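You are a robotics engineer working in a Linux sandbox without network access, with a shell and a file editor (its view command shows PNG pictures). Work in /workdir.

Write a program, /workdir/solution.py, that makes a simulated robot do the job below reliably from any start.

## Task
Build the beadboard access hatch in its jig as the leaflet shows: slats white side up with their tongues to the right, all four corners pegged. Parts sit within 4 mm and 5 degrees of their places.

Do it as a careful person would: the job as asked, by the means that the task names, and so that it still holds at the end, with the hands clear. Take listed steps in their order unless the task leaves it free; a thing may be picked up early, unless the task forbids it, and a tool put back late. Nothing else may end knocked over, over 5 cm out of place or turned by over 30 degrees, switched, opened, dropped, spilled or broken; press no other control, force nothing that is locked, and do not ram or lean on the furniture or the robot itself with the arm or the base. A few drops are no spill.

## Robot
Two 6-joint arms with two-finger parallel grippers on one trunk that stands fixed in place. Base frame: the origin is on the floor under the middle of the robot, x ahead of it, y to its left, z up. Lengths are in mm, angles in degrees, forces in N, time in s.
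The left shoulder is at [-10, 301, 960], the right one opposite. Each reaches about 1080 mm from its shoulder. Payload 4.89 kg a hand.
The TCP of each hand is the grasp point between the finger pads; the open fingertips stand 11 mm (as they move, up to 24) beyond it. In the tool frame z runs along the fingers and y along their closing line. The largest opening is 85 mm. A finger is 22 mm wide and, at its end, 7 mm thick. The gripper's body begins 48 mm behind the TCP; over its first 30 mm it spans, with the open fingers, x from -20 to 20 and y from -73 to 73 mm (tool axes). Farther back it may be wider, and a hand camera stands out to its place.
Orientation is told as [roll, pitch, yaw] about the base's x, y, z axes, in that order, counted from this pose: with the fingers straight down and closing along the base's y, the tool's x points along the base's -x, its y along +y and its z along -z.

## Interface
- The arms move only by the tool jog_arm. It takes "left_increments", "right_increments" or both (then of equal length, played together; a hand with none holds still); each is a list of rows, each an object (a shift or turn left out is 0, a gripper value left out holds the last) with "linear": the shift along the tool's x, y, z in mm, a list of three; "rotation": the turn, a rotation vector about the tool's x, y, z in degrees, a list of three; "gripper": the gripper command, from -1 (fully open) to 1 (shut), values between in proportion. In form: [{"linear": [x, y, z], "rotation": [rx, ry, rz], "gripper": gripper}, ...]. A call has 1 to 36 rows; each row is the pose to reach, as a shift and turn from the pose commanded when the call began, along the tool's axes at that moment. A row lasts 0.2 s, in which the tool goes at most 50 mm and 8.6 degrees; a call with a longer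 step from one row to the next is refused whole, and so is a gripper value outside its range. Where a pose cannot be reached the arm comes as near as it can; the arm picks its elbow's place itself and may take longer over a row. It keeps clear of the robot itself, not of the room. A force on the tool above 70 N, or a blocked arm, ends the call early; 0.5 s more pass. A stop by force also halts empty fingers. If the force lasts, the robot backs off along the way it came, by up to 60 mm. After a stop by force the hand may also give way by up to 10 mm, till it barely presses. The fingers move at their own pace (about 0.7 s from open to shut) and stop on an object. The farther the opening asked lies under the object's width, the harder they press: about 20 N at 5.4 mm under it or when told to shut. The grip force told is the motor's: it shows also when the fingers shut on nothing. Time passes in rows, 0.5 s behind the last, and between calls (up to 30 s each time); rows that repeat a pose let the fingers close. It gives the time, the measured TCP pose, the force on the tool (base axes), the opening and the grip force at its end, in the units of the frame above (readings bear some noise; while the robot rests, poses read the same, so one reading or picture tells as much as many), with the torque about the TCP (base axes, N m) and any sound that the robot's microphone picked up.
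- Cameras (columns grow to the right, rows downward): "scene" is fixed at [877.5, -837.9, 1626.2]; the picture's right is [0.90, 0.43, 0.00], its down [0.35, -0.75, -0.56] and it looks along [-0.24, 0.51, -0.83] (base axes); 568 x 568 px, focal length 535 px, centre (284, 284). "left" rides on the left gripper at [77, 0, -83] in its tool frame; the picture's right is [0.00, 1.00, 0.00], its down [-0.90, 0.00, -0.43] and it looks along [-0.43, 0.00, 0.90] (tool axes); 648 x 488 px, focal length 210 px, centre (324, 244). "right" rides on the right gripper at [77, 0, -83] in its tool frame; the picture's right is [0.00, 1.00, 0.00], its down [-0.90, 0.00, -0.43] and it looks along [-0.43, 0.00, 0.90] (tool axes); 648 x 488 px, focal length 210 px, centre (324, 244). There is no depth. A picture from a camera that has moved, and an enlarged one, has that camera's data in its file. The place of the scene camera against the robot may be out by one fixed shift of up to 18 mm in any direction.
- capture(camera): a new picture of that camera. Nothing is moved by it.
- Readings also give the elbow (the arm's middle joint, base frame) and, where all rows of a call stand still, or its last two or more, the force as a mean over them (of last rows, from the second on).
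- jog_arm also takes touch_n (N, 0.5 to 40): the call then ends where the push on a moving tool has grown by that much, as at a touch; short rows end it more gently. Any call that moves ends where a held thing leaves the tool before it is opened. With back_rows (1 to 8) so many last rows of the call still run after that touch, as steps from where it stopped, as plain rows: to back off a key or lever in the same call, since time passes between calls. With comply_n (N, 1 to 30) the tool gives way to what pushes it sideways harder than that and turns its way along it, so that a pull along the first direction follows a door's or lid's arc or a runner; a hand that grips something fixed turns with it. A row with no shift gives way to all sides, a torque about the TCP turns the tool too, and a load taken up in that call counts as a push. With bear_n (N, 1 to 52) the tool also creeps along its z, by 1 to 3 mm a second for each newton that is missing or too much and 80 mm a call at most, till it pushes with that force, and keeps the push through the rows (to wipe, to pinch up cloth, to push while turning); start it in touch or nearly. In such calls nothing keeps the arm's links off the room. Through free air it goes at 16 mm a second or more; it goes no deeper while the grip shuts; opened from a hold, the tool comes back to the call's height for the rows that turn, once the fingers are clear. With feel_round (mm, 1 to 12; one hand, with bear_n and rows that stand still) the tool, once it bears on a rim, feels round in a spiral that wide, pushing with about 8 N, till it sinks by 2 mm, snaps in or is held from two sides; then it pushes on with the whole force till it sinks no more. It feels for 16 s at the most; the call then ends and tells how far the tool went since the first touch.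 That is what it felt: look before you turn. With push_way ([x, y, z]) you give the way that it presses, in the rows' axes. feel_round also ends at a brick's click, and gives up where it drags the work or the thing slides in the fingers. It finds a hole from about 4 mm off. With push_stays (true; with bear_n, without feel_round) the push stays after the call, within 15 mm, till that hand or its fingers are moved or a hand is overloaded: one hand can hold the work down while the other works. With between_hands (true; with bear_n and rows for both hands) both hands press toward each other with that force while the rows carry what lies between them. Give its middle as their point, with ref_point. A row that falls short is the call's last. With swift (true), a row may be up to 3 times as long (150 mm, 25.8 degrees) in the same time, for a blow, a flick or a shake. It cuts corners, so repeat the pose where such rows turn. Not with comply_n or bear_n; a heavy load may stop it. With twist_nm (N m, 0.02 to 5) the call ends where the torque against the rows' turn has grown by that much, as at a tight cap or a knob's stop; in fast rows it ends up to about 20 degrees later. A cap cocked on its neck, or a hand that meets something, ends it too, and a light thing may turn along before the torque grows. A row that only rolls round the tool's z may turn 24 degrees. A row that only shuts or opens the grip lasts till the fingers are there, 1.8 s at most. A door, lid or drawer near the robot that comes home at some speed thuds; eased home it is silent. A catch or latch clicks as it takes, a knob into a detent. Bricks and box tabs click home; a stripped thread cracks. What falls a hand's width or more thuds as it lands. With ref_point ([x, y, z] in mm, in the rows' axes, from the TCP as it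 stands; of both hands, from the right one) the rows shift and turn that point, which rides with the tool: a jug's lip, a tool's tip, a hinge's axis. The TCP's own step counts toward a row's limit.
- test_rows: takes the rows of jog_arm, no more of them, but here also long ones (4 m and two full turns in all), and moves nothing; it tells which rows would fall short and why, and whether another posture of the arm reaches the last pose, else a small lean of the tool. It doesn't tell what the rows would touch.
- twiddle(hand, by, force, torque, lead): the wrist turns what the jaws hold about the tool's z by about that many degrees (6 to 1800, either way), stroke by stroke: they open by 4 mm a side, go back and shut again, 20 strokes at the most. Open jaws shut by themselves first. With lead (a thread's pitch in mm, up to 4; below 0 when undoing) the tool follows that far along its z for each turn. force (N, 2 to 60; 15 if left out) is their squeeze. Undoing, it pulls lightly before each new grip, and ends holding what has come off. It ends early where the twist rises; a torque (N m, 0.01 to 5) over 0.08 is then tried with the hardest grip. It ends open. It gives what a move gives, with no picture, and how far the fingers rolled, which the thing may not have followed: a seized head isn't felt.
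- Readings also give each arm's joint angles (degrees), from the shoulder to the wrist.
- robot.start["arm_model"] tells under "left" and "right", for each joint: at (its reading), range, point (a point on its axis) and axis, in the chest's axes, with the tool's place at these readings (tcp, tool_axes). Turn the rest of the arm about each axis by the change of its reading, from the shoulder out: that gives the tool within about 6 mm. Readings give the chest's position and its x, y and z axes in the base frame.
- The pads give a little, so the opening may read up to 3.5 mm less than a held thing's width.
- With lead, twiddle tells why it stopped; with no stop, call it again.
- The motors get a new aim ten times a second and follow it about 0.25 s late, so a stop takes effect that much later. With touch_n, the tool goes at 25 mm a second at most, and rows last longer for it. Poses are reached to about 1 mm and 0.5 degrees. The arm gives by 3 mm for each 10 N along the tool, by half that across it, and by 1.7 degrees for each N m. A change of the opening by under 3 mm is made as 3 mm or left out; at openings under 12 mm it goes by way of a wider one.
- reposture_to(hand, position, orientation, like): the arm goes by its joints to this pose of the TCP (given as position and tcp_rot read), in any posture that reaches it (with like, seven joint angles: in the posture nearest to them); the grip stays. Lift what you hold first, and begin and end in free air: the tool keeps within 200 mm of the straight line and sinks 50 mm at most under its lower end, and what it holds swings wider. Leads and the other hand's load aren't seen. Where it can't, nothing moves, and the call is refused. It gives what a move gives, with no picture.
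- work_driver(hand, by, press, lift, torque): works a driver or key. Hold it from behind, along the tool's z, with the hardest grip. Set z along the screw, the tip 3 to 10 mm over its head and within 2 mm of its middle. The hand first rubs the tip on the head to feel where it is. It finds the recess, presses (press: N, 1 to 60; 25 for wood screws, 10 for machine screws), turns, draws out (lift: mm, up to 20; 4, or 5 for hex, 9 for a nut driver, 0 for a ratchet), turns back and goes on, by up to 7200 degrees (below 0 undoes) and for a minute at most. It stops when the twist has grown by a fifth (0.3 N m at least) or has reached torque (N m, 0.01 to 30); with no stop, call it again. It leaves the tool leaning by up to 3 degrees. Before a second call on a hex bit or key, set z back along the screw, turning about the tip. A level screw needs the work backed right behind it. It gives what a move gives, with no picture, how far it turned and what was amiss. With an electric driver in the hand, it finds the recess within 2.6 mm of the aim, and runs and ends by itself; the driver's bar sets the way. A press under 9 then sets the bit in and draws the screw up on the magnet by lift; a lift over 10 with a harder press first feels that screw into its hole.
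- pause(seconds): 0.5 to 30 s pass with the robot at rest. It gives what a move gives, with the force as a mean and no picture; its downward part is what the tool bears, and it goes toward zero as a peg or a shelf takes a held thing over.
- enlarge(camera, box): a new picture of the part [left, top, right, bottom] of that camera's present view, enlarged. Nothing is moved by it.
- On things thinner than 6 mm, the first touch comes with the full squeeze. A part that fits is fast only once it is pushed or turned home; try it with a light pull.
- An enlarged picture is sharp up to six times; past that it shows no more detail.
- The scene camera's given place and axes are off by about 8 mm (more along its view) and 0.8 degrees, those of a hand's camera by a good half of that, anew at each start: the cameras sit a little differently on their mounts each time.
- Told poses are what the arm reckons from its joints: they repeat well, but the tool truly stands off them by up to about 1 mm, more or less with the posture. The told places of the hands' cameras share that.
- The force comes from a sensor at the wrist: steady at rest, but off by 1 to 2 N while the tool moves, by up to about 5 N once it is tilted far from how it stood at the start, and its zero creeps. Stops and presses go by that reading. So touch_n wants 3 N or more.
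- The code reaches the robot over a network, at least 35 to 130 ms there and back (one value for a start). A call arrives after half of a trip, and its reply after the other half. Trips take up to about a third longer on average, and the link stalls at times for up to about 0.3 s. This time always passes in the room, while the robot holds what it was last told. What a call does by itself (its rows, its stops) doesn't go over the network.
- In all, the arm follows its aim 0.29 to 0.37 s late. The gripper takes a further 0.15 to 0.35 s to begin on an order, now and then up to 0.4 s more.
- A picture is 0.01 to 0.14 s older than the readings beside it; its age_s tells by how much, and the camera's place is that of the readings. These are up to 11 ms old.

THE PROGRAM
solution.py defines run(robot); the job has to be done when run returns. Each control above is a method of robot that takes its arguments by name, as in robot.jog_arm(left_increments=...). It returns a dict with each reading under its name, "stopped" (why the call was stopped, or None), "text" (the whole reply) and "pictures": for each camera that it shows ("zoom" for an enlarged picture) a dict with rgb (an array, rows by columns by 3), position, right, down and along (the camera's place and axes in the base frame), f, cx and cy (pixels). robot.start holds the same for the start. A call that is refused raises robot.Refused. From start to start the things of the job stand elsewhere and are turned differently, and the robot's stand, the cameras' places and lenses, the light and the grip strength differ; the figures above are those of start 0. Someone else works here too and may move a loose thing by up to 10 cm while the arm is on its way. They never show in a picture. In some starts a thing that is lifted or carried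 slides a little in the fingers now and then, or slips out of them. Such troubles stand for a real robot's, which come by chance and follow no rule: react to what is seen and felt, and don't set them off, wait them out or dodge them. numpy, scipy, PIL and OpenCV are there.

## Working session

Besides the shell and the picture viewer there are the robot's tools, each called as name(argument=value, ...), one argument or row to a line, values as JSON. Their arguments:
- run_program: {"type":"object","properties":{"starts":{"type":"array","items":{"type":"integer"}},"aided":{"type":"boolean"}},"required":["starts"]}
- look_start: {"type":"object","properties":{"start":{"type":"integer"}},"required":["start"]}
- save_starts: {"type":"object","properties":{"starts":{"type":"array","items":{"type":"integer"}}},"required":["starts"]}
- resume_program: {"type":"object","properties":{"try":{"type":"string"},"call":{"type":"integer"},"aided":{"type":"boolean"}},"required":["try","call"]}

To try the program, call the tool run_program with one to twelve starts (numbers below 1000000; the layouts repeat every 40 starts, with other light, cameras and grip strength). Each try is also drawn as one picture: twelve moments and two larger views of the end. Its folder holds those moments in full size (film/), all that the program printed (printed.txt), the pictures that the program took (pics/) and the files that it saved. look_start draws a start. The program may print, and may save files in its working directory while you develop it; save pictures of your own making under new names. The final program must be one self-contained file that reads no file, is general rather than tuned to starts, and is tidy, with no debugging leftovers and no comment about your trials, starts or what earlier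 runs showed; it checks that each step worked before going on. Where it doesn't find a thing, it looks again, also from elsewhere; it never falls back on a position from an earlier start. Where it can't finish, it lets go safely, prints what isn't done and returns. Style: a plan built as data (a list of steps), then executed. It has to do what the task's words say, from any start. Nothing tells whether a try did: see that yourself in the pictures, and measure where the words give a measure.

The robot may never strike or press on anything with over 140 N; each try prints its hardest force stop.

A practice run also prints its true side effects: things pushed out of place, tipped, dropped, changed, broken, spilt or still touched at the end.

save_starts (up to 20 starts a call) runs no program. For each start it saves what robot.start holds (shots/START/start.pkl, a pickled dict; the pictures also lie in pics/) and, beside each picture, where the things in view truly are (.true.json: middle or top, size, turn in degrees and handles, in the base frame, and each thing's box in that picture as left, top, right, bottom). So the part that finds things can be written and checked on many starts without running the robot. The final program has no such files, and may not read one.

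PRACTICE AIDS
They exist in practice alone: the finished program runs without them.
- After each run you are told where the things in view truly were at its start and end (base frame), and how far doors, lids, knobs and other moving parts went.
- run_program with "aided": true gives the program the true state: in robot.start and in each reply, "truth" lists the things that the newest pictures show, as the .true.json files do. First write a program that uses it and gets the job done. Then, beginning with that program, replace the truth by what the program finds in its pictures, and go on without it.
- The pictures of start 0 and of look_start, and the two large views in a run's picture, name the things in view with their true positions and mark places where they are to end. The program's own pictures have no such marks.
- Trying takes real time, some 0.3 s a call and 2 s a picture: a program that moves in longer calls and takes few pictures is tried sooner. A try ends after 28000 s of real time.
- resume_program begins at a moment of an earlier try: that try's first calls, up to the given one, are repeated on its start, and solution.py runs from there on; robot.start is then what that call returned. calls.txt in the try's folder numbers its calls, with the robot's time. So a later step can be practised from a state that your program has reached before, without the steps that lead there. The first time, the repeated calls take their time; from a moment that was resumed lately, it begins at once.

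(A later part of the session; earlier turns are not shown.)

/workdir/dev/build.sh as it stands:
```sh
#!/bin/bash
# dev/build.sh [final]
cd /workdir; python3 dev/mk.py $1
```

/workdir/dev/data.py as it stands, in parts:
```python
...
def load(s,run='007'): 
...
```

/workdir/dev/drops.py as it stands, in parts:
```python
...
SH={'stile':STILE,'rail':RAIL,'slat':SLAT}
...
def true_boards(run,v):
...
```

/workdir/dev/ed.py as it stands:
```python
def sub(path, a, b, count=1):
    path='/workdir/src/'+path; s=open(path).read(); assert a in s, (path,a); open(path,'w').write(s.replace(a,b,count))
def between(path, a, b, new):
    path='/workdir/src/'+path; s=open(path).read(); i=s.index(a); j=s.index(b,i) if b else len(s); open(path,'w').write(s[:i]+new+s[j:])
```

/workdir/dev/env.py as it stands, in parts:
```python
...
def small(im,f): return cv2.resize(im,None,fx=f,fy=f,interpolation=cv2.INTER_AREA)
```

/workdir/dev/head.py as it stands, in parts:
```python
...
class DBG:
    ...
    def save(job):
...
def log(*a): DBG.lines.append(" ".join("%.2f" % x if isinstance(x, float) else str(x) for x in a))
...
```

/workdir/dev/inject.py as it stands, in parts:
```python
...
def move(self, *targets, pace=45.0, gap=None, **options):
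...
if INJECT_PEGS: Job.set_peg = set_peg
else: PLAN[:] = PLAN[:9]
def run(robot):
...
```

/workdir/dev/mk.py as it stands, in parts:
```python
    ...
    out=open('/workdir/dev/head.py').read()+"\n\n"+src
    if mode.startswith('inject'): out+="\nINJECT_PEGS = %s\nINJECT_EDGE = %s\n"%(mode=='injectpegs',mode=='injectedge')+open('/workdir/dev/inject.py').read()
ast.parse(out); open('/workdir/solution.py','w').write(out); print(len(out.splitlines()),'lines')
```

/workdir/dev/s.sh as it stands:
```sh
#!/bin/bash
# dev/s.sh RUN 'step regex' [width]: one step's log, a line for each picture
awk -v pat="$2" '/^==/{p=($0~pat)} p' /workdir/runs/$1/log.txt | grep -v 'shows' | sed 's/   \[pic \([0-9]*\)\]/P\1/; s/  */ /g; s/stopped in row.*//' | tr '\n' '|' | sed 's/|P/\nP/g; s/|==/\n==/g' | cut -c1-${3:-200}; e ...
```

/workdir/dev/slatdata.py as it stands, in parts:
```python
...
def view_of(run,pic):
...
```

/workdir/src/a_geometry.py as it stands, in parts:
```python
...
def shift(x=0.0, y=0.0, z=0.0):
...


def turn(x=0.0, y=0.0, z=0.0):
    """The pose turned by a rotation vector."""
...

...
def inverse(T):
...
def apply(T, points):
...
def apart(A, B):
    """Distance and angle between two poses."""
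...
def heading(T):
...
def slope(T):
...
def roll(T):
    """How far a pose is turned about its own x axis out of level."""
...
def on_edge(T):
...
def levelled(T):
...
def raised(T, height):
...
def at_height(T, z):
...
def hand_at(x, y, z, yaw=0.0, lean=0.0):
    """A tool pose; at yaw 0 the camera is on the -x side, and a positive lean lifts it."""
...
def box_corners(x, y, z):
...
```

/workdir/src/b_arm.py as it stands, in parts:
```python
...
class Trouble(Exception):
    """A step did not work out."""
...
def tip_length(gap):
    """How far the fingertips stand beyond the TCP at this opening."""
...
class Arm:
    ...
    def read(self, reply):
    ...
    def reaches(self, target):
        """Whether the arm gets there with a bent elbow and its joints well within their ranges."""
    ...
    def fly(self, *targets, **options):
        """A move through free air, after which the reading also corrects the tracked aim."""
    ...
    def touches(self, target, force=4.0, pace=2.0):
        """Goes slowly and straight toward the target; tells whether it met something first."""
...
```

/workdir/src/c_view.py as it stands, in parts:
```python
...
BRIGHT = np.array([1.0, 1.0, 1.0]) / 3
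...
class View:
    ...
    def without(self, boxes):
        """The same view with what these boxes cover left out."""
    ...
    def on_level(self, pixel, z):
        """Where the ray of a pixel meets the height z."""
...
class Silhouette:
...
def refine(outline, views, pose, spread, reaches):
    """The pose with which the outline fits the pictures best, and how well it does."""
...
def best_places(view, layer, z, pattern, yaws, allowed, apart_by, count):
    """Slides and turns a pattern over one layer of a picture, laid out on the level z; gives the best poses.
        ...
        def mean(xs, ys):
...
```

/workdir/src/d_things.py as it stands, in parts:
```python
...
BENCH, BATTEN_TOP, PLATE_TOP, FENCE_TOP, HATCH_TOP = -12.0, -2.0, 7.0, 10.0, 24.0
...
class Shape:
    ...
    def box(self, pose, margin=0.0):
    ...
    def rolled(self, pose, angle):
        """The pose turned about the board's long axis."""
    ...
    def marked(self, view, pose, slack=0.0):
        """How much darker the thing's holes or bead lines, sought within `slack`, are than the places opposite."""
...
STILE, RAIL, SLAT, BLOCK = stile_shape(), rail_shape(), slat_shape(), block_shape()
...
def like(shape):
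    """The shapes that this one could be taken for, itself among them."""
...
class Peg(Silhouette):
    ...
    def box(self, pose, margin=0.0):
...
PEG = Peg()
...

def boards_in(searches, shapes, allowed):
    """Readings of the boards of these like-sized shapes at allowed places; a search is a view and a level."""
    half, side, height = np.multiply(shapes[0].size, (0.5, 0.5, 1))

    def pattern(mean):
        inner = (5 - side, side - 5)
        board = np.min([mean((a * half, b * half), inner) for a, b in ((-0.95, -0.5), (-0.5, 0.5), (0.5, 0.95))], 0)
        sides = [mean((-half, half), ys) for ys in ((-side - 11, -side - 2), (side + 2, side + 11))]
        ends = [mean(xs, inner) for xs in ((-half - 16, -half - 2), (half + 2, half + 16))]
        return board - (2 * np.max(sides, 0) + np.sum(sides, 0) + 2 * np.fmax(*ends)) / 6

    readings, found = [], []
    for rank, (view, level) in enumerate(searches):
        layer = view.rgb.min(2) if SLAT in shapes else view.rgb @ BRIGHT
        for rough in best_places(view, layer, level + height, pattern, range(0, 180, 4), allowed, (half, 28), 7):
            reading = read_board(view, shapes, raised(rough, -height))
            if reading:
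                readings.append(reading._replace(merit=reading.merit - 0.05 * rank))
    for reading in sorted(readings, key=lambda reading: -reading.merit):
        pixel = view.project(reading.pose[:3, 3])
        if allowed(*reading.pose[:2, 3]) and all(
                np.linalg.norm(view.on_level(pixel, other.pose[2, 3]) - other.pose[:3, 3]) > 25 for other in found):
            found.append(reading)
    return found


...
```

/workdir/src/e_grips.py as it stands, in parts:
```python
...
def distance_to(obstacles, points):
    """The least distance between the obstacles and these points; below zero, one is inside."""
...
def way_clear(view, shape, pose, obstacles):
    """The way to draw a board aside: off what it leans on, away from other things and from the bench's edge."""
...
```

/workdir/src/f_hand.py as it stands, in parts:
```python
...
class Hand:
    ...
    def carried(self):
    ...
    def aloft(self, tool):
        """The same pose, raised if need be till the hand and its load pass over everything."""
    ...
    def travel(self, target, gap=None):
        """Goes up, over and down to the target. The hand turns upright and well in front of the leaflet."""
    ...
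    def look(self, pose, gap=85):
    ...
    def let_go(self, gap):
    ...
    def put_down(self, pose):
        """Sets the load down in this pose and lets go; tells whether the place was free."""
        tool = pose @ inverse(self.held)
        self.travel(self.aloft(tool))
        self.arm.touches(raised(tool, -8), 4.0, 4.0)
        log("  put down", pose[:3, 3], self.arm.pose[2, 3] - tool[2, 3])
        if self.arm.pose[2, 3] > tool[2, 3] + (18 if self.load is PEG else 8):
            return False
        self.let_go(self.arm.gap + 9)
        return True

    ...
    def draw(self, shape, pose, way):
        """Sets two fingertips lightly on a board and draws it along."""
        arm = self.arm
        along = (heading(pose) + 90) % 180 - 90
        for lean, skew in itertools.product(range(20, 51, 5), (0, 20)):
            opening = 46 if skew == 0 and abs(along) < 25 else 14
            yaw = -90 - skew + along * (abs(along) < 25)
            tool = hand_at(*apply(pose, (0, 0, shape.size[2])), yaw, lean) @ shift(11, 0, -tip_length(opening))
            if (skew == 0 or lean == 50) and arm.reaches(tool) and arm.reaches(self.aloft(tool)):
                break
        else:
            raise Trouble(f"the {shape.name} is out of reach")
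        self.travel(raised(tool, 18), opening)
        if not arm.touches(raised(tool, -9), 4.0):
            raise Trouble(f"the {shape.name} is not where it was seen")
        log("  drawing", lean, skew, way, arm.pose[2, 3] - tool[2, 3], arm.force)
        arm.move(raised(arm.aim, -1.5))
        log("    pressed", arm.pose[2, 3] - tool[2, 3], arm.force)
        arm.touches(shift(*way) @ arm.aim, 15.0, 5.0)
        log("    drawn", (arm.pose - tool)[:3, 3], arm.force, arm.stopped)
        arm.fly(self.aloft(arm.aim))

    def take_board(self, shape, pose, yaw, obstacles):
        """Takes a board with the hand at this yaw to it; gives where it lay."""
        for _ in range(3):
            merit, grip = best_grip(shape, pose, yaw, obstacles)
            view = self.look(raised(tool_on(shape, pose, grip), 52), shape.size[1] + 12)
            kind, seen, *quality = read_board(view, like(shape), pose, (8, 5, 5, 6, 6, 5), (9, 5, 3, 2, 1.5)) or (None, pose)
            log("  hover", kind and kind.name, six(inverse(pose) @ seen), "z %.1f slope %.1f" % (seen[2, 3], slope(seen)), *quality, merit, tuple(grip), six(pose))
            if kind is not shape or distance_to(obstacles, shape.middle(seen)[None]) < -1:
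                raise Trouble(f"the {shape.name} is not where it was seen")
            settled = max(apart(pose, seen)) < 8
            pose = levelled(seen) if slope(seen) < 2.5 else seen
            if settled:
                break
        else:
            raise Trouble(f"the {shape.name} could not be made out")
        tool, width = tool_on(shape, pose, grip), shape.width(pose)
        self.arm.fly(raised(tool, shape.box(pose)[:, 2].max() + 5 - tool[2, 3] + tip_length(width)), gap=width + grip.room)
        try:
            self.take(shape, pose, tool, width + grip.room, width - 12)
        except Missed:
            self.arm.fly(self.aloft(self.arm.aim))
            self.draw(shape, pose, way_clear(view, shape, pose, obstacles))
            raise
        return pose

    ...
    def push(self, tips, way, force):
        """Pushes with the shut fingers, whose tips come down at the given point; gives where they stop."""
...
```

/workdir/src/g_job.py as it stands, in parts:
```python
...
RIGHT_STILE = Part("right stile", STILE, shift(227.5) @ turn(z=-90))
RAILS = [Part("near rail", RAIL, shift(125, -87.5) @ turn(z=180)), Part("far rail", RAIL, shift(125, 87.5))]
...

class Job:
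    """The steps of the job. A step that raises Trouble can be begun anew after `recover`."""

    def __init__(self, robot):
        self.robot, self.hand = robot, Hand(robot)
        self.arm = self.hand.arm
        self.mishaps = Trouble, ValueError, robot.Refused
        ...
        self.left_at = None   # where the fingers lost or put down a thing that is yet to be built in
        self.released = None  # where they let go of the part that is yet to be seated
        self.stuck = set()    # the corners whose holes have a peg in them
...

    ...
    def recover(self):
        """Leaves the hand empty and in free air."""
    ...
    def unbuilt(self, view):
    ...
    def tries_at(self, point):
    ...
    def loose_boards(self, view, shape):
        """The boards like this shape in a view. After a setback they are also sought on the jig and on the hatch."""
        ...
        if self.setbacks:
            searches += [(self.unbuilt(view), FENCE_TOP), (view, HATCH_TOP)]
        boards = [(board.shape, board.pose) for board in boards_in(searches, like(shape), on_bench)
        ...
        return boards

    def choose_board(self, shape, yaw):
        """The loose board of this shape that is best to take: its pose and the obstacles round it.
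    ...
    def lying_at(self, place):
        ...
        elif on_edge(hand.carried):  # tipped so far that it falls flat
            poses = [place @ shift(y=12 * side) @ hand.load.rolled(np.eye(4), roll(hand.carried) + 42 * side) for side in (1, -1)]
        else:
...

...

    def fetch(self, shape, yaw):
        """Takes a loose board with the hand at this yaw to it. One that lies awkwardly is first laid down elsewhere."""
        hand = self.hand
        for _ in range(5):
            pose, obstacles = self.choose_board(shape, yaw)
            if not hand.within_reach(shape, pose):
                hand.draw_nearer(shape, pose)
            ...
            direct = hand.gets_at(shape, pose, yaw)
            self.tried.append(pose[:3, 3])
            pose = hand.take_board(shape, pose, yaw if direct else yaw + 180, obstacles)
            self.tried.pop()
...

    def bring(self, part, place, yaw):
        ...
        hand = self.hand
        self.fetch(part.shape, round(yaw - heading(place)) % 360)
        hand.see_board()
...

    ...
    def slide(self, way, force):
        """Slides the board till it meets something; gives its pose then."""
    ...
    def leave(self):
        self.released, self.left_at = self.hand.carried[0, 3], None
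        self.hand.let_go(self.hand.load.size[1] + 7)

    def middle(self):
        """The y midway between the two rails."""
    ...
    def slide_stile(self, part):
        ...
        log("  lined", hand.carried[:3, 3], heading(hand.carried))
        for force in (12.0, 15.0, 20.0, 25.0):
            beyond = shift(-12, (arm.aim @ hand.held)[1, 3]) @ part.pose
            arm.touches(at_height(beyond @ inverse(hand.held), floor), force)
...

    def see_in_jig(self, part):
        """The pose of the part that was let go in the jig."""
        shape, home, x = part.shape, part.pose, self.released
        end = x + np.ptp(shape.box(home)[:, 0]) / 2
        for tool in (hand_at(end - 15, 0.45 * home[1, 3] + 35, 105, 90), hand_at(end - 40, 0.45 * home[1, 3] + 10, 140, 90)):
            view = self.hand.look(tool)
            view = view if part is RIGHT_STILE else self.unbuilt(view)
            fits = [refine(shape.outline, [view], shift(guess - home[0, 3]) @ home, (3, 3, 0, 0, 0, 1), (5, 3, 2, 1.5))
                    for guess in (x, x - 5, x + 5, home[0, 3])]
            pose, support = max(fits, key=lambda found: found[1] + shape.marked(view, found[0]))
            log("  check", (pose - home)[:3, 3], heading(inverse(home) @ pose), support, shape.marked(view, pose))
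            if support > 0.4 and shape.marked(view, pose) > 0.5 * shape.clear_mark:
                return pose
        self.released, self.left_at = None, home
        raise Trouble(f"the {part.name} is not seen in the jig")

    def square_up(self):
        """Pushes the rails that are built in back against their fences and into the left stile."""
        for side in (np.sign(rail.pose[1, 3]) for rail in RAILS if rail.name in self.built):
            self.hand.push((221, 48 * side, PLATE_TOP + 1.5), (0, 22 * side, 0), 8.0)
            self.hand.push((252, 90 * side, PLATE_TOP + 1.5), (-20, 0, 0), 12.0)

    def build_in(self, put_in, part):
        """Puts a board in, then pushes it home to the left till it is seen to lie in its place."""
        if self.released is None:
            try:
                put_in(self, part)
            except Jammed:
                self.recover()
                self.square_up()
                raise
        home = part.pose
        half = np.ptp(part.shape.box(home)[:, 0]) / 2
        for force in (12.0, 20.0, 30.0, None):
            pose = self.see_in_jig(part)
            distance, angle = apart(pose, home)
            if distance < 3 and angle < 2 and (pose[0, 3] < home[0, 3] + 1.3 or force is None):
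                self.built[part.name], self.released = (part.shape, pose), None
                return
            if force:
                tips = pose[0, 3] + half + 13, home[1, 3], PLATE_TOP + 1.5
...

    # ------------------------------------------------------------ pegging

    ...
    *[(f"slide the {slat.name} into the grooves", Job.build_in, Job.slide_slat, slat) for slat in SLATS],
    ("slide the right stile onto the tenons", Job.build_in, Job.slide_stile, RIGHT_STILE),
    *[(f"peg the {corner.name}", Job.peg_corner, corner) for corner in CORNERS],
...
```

```bash
cd /workdir/dev; ./s.sh 019_start22 'right stile' 400 | sed -n '29,36p'; cat > a_tmp.py <<'EOF'
from drops import *
ims=[draw(view_of(r,k),[],1,False) for r,k in (('019_start22',111),('019_start22',112),('019_start22',116))]
save([small(i,0.7) for i in ims],3)
for r,k in (('019_start22',111),('019_start22',112),('019_start22',116),('019_start22',117)):
    print([(b[0].name,b[1].round(),round(b[2]),b[3]) for b in true_boards(r,view_of(r,k))])
EOF
python3 a_tmp.py
```

```text
P110| seen []
P111| hover stile [-0.89 -0.84 1.6 -6.32 -0.09 -0.78] z 8.3 slope 84.1 0.95 1.02 3.90 (180, 0, 9) [-118.05 -159.95 9.16 90.17 -7.47 -6.71]| grip 24.00 38.20 [ 2.23 -0.01 0.02] [-0.24 -0.23 0.19 -0.2 -0.18 0.06]| put down [-123.48 100.84 20.02] 18.11| put down [-160.01 -14.91 20.16] 1.66
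P112| seen [('stile', -157.0, 4.0, 10.0, 173, 90)]
P113| hover None [-0. 0. 0. 0. -0. -0.] z 10.3 slope 89.8 3.90 (180, 0, 9) [-157.28 3.79 10.28 -8.1 -123.56 124. ]| TROUBLE the stile is not where it was seen [-158.95 -7.88 95.56] 56.80
P114| seen [('stile', -157.0, 4.0, 10.0, 173, 90)]
P115| hover stile [ -0.22 0.63 2.39 -0.16 -8.11 179.67] z 9.9 slope 84.6 0.95 0.97 3.90 (180, 0, 9) [-157.44 3.73 10.47 -8.14 -123.56 124.05]
P116| hover stile [-0.34 0.38 -0.58 0.68 0.03 -0.29] z 10.2 slope 85.3 0.95 1.01 3.90 (180, 0, 9) [-157.51 1.33 9.85 84.5 -5.41 -5.48]| grip 24.00 38.40 [ 2.43 0.27 -0.11] [ 0.28 -0.06 -0.38 -0.2 0.21 0.11]| TROUBLE the hand was stopped on its way: 
P117| seen []
[('stile', array([-121., -171.,   12.]), 171, 90)]
[('stile', array([-159.,   -8.,   12.]), 173, 90)]
[('stile', array([-159.,   -8.,   12.]), 173, 90)]
[('stile', array([-134.,   68.,   12.]), 170, 90)]
```

View /tmp/m.png

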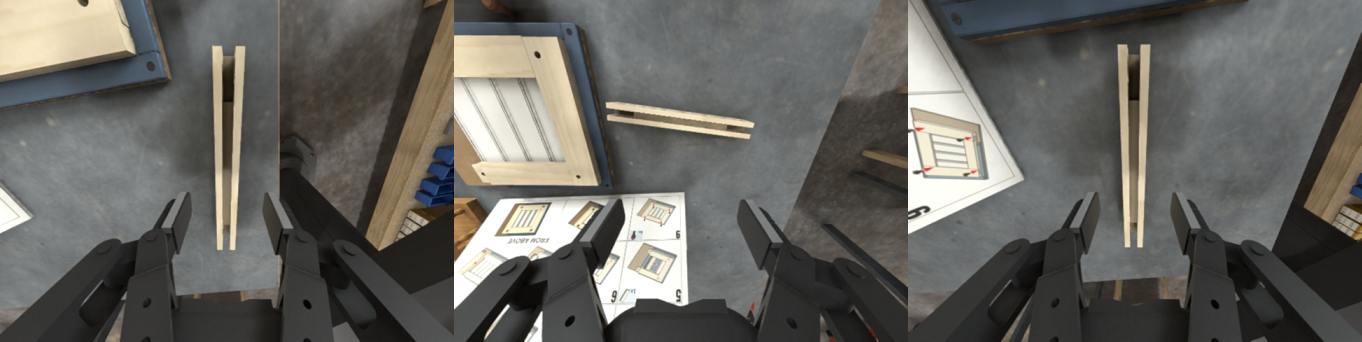

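```bash
cd /workdir/dev; cat > e_tmp.py <<'EOF'
from ed import *
sub('f_hand.py', '''        self.let_go(self.arm.gap + 9)
        return True''', '''        self.let_go(self.arm.gap + (20 if self.load is not PEG and on_edge(self.held) else 9))
        return True''')
sub('g_job.py', '''            poses = [place @ shift(y=12 * side) @ hand.load.rolled(np.eye(4), roll(hand.carried) + 42 * side) for side in (1, -1)]''',
 '''            poses = [hand.load.rolled(place @ shift(y=8 * side), roll(hand.carried) + 50 * side) for side in (1, -1)]''')
between('f_hand.py', '''        along = (heading(pose) + 90) % 180 - 90
''', '''        self.travel(raised(tool, 18), opening)''', '''        along = (heading(pose) + 90) % 180 - 90
        leaning = (along - 90, 46) if abs(along) < 25 else (-90, 14)
        stances = [(along + 90, 46, 0), (along - 90, 46, 0), *((*leaning, lean) for lean in range(20, 51, 5)), (-110, 14, 50)]
        for yaw, opening, lean in stances:
            tool = hand_at(*apply(pose, (0, 0, shape.size[2])), yaw, lean) @ shift(11 * (lean > 0), 0, -tip_length(opening))
            if arm.reaches(tool) and arm.reaches(self.aloft(tool)) and arm.reaches(shift(*way) @ tool):
                break
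        else:
            raise Trouble(f"the {shape.name} is out of reach")
''')
sub('f_hand.py', '''        self.travel(raised(tool, 18), opening)
        if not arm.touches(raised(tool, -9), 4.0):''', '''        self.travel(raised(tool, 18), opening)
        if not arm.touches(raised(tool, -20), 4.0):''')
sub('f_hand.py', 'log("  drawing", lean, skew, way', 'log("  drawing", lean, yaw, way')
sub('f_hand.py', '''    def take_board(self, shape, pose, yaw, obstacles):
        """Takes a board with the hand at this yaw to it; gives where it lay."""''', '''    def take_board(self, shape, pose, yaw, obstacles, again):
        """Takes a board with the hand at this yaw to it; gives where it lay. One that is missed `again` is drawn aside."""''')
sub('f_hand.py', '''            if kind is not shape or distance_to(obstacles, shape.middle(seen)[None]) < -1:''',
'''            mistaken = kind is None or kind is not shape and not on_edge(seen)
            if mistaken or distance_to(obstacles, shape.middle(seen)[None]) < -1:''')
sub('f_hand.py', '''            self.arm.fly(self.aloft(self.arm.aim))
            self.draw(shape, pose, way_clear(view, shape, pose, obstacles))
            raise''', '''            if again:
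                self.arm.fly(self.aloft(self.arm.aim))
                self.draw(shape, pose, way_clear(view, shape, pose, obstacles))
            raise''')
# bars told by their holes
sub('d_things.py', '''def boards_in(searches, shapes, allowed):''', '''def hole_pairs(view, z):
    """Rough poses of bars whose top is at about this height, told by two dark holes with bright wood between them."""
    scale = view.f / (view.camera[2, 3] - z)
    grey = cv2.GaussianBlur(view.rgb @ BRIGHT, (0, 0), 0.8) + 1
    closed = cv2.morphologyEx(grey, cv2.MORPH_CLOSE, np.ones((int(14 * scale) | 1,) * 2))
    _, _, stats, middles = cv2.connectedComponentsWithStats(((grey < 0.55 * closed) * view.clear).astype(np.uint8))
    holes = [view.on_level(middle + 0.5, z) for middle, (_, _, width, height, area) in zip(middles, stats)
             if 12 < area / scale ** 2 < 110 and area > 0.4 * max(width, height) ** 2]
    poses = []
    for a, b in itertools.permutations(holes, 2):
        if abs(np.linalg.norm(b - a) - 184) < 14:
            colours, seen = view.colours(a + np.linspace(0.1, 0.9, 30)[:, None] * (b - a))
            if seen.all() and np.percentile(colours.mean(1), 10) > 0.8 * np.percentile(colours.mean(1), 90):
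                poses.append(shift(*(a + b) / 2) @ turn(z=np.degrees(np.arctan2(*(b - a)[1::-1]))) @ shift(y=7))
    return poses


def boards_in(searches, shapes, allowed):''')
sub('d_things.py', '''        for rough in best_places(view, layer, level + height, pattern, range(0, 180, 4), allowed, (half, 28), 7):
''', '''        roughs = best_places(view, layer, level + height, pattern, range(0, 180, 4), allowed, (half, 28), 7)
        if level == HATCH_TOP and STILE in shapes:
            roughs += [pose for pose in hole_pairs(view, level + height) if allowed(*pose[:2, 3])][:12]
        for rough in roughs:
''')
# the right stile
between('g_job.py', '''        for force in (12.0, 15.0, 20.0, 25.0):
            beyond''', '''    def see_in_jig''', '''        for force in (12.0, 12.0, 15.0, 20.0):
            beyond = shift(-12, (arm.aim @ hand.held)[1, 3]) @ part.pose
            arm.touches(at_height(beyond @ inverse(hand.held), floor), force)
            log("  slid on", hand.carried[:3, 3], heading(hand.carried), arm.force, arm.moment)
            if hand.carried[0, 3] < part.pose[0, 3] + 5:
                break
            # One end has caught on its tenon. The other one leads and is in already: it finds the way.
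            leading = np.sign(heading(inverse(place) @ hand.carried))
            arm.move(at_height(shift(2, *hand.carried[:2, 3] * [0, 1][1:]) @ place @ inverse(hand.held), floor))
            self.slide((0, 3 * leading, 0), 5.0)
        self.leave()

''')
sub('g_job.py', '''            arm.move(at_height(shift(2, *hand.carried[:2, 3] * [0, 1][1:]) @ place @ inverse(hand.held), floor))
''', '''            eased = shift(*hand.carried[:2, 3] + [2.5, 0]) @ turn(z=heading(place))
            arm.move(at_height(eased @ inverse(hand.held), floor))
''')
sub('g_job.py', '''        self.released, self.left_at = self.hand.carried[0, 3], None''', '''        self.released, self.left_at = self.hand.carried, None''')
between('g_job.py', '    def see_in_jig(', '    # ------------------------------------------------------------ pegging', '''    def see_in_jig(self, part):
        """The pose of the part that was let go in the jig."""
        shape, home = part.shape, part.pose
        there = shift(self.released[0, 3] - home[0, 3]) @ home
        guesses = [there, shift(-5) @ there, shift(5) @ there, at_height(levelled(self.released), home[2, 3]), home]
        end = shape.box(there)[:, 0].max()
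        for tool in (hand_at(end - 15, 0.45 * home[1, 3] + 35, 105, 90), hand_at(end - 40, 0.45 * home[1, 3] + 10, 140, 90)):
            view = self.hand.look(tool)
            view = view if part is RIGHT_STILE else self.unbuilt(view)
            fits = [refine(shape.outline, [view], guess, (3, 3, 0, 0, 0, 1), (5, 3, 2, 1.5)) for guess in guesses]
            pose, support = max(fits, key=lambda found: found[1] + shape.marked(view, found[0]))
            log("  check", (pose - home)[:3, 3], heading(inverse(home) @ pose), support, shape.marked(view, pose))
            if support > 0.4 and shape.marked(view, pose) > 0.5 * shape.clear_mark:
                return pose
        self.released, self.left_at = None, home
        raise Trouble(f"the {part.name} is not seen in the jig")

    def spread_rails(self):
        """Pushes the rails that are built in out against their fences."""
        for side in (np.sign(rail.pose[1, 3]) for rail in RAILS if rail.name in self.built):
            self.hand.push((185, 47 * side, 19.5), (0, 12 * side, 0), 5.0)

    def square_up(self):
        """Pushes the rails that are built in home and against their fences."""
        for rail in RAILS:
            if rail.name in self.built:
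                self.hand.push((252, rail.pose[1, 3], PLATE_TOP + 1.5), (-20, 0, 0), 12.0)
        self.spread_rails()

    def build_in(self, put_in, part):
        """Puts a board in, then pushes it home to the left till it is seen to lie in its place."""
        if self.released is None:
            try:
                put_in(self, part)
            except Jammed:
                self.recover()
                self.square_up()
                raise
        home = part.pose
        half = np.ptp(part.shape.box(home)[:, 0]) / 2
        for force in (12.0, 20.0, 30.0, None):
            pose = self.see_in_jig(part)
            short = pose[0, 3] - home[0, 3]
            distance, angle = apart(pose, home)
            if distance < 3 and angle < 2 and (short < 1.3 or force is None):
                self.built[part.name], self.released = (part.shape, pose), None
                return
            if force:
                if short > 5 and (part is RIGHT_STILE or force > 12):
                    self.spread_rails()
                end = self.hand.push((pose[0, 3] + half + 13, home[1, 3], PLATE_TOP + 1.5), (-short - 20, 0, 0), force)
                self.released = shift(end[0] - half - 6 - pose[0, 3]) @ pose
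        raise Trouble(f"the {part.name} does not go home")

''')
sub('g_job.py', '''    ("slide the right stile onto the tenons"''', '''    ("spread the rails to the fences", Job.spread_rails),
    ("slide the right stile onto the tenons"''')
sub('g_job.py', '''    def fetch(self, shape, yaw):
        """Takes a loose board with the hand at this yaw to it. One that lies awkwardly is first laid down elsewhere."""
        hand = self.hand
        for _ in range(5):
            pose, obstacles = self.choose_board(shape, yaw)
''', '''    def fetch(self, part, yaw):
        """Takes a loose board with the hand at this yaw to it. One that lies awkwardly is first laid down elsewhere."""
        hand, shape = self.hand, part.shape
        for _ in range(5):
            pose, obstacles = self.choose_board(shape, yaw)
            if engaged(part, pose):
                self.released = pose
                raise Trouble(f"the {part.name} is in its grooves already")
''')
sub('g_job.py', '''            self.tried.append(pose[:3, 3])
            pose = hand.take_board(shape, pose, yaw if direct else yaw + 180, obstacles)''', '''            self.tried.append(pose[:3, 3])
            pose = hand.take_board(shape, pose, yaw if direct else yaw + 180, obstacles, self.tries_at(pose[:3, 3]) > 1)''')
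sub('g_job.py', "self.fetch(part.shape, round(", "self.fetch(part, round(")
sub('g_job.py', '''class Job:
''', '''def engaged(part, pose):
    """Whether a board has begun to slide into this part's place, so that lifting it would lift the rest."""
    x, y, z = (pose - part.pose)[:3, 3]
    way = 222 - part.pose[0, 3] if part.shape is SLAT else 23
    return -4 < x < way and abs(y) < 6 and abs(z) < 4 and apart(pose, part.pose)[1] < 8


class Job:
''')
sub('g_job.py', "self.released = None  # where they let go of the part that is yet to be seated", "self.released = None  # the pose in which they let go of the part that is yet to be seated")
s=open('inject.py').read().replace("PLAN[:9]","PLAN[:10]"); open('inject.py','w').write(s)
EOF
python3 e_tmp.py; cat > a_tmp.py <<'EOF'
from drops import *
for r,k in (('019_start24',85),('019_start24',86),('019_start24',87),('018_start18',84),('018_start22',84),('019_start19',84),('019_start19',86)):
    v=view_of(r,k); t=time.time()
    j=Job.__new__(Job); j.built={k:(SH.get(n,PEG),p) for k,(n,p) in enumerate(v.built)}; j.setbacks=1; j.blocks=[(BLOCK,shift(125,-174,-12))]
    print(r,k,len(hole_pairs(v,48.)),[(b[0].name,b[1].round(),round(b[2]),b[3]) for b in true_boards(r,v)],[(s.name,s.middle(p).round(),round(heading(p)),round(slope(p))) for s,p in j.loose_boards(v,STILE)],round(time.time()-t))
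EOF
OMP_NUM_THREADS=1 OPENBLAS_NUM_THREADS=1 python3 a_tmp.py
```

```text
019_start24 85 4 [('stile', array([ 32., -52.,  36.]), 29, 0)] [('stile', array([ 34., -51.,  35.]), -150, 0)] 18
019_start24 86 2 [('stile', array([ 32., -52.,  36.]), 29, 0)] [] 20
019_start24 87 2 [('stile', array([ 32., -52.,  36.]), 29, 0)] [] 23
018_start18 84 0 [('stile', array([197., -12.,  36.]), 75, 0)] [('stile', array([217.,  -6.,  23.]), -106, 2)] 17
018_start22 84 0 [('stile', array([-28., -58.,  28.]), 45, 18)] [('stile', array([-26., -57.,  30.]), -134, 18)] 17
019_start19 84 0 [('stile', array([-48., -48.,  23.]), 133, 15)] [('stile', array([-48., -48.,  22.]), -49, 10)] 16
019_start19 86 0 [('stile', array([-48., -48.,  23.]), 133, 15)] [('stile', array([-54., -50.,  33.]), -46, 2), ('stile', array([253.,  15.,  -0.]), 87, 2)] 18
```

```bash
cd /workdir/dev; cat > e_tmp.py <<'EOF'
from ed import *
sub('g_job.py', '''            searches += [(self.unbuilt(view), FENCE_TOP), (view, HATCH_TOP)]''', '''            holes = [hole for kind, pose in self.built.values() if kind in like(STILE) for hole in apply(pose, kind.marks[:, 0])]
            plugged = view.without(hole + box_corners((-6, 6), (-6, 6), (0,)) for hole in holes)
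            searches += [(self.unbuilt(view), FENCE_TOP), (plugged, HATCH_TOP)]''')
EOF
python3 e_tmp.py; OMP_NUM_THREADS=1 OPENBLAS_NUM_THREADS=1 python3 a_tmp.py; ./build.sh
```

```text
019_start24 85 4 [('stile', array([ 32., -52.,  36.]), 29, 0)] [('stile', array([ 34., -51.,  35.]), -150, 0)] 18
019_start24 86 2 [('stile', array([ 32., -52.,  36.]), 29, 0)] [] 12
019_start24 87 2 [('stile', array([ 32., -52.,  36.]), 29, 0)] [] 22
018_start18 84 0 [('stile', array([197., -12.,  36.]), 75, 0)] [('stile', array([217.,  -6.,  23.]), -106, 2)] 17
018_start22 84 0 [('stile', array([-28., -58.,  28.]), 45, 18)] [('stile', array([-26., -57.,  30.]), -134, 18)] 15
019_start19 84 0 [('stile', array([-48., -48.,  23.]), 133, 15)] [('stile', array([-48., -48.,  22.]), -49, 10)] 12
019_start19 86 0 [('stile', array([-48., -48.,  23.]), 133, 15)] [('stile', array([-54., -50.,  33.]), -46, 2), ('stile', array([253.,  15.,  -0.]), 87, 2)] 17
1796 lines
```

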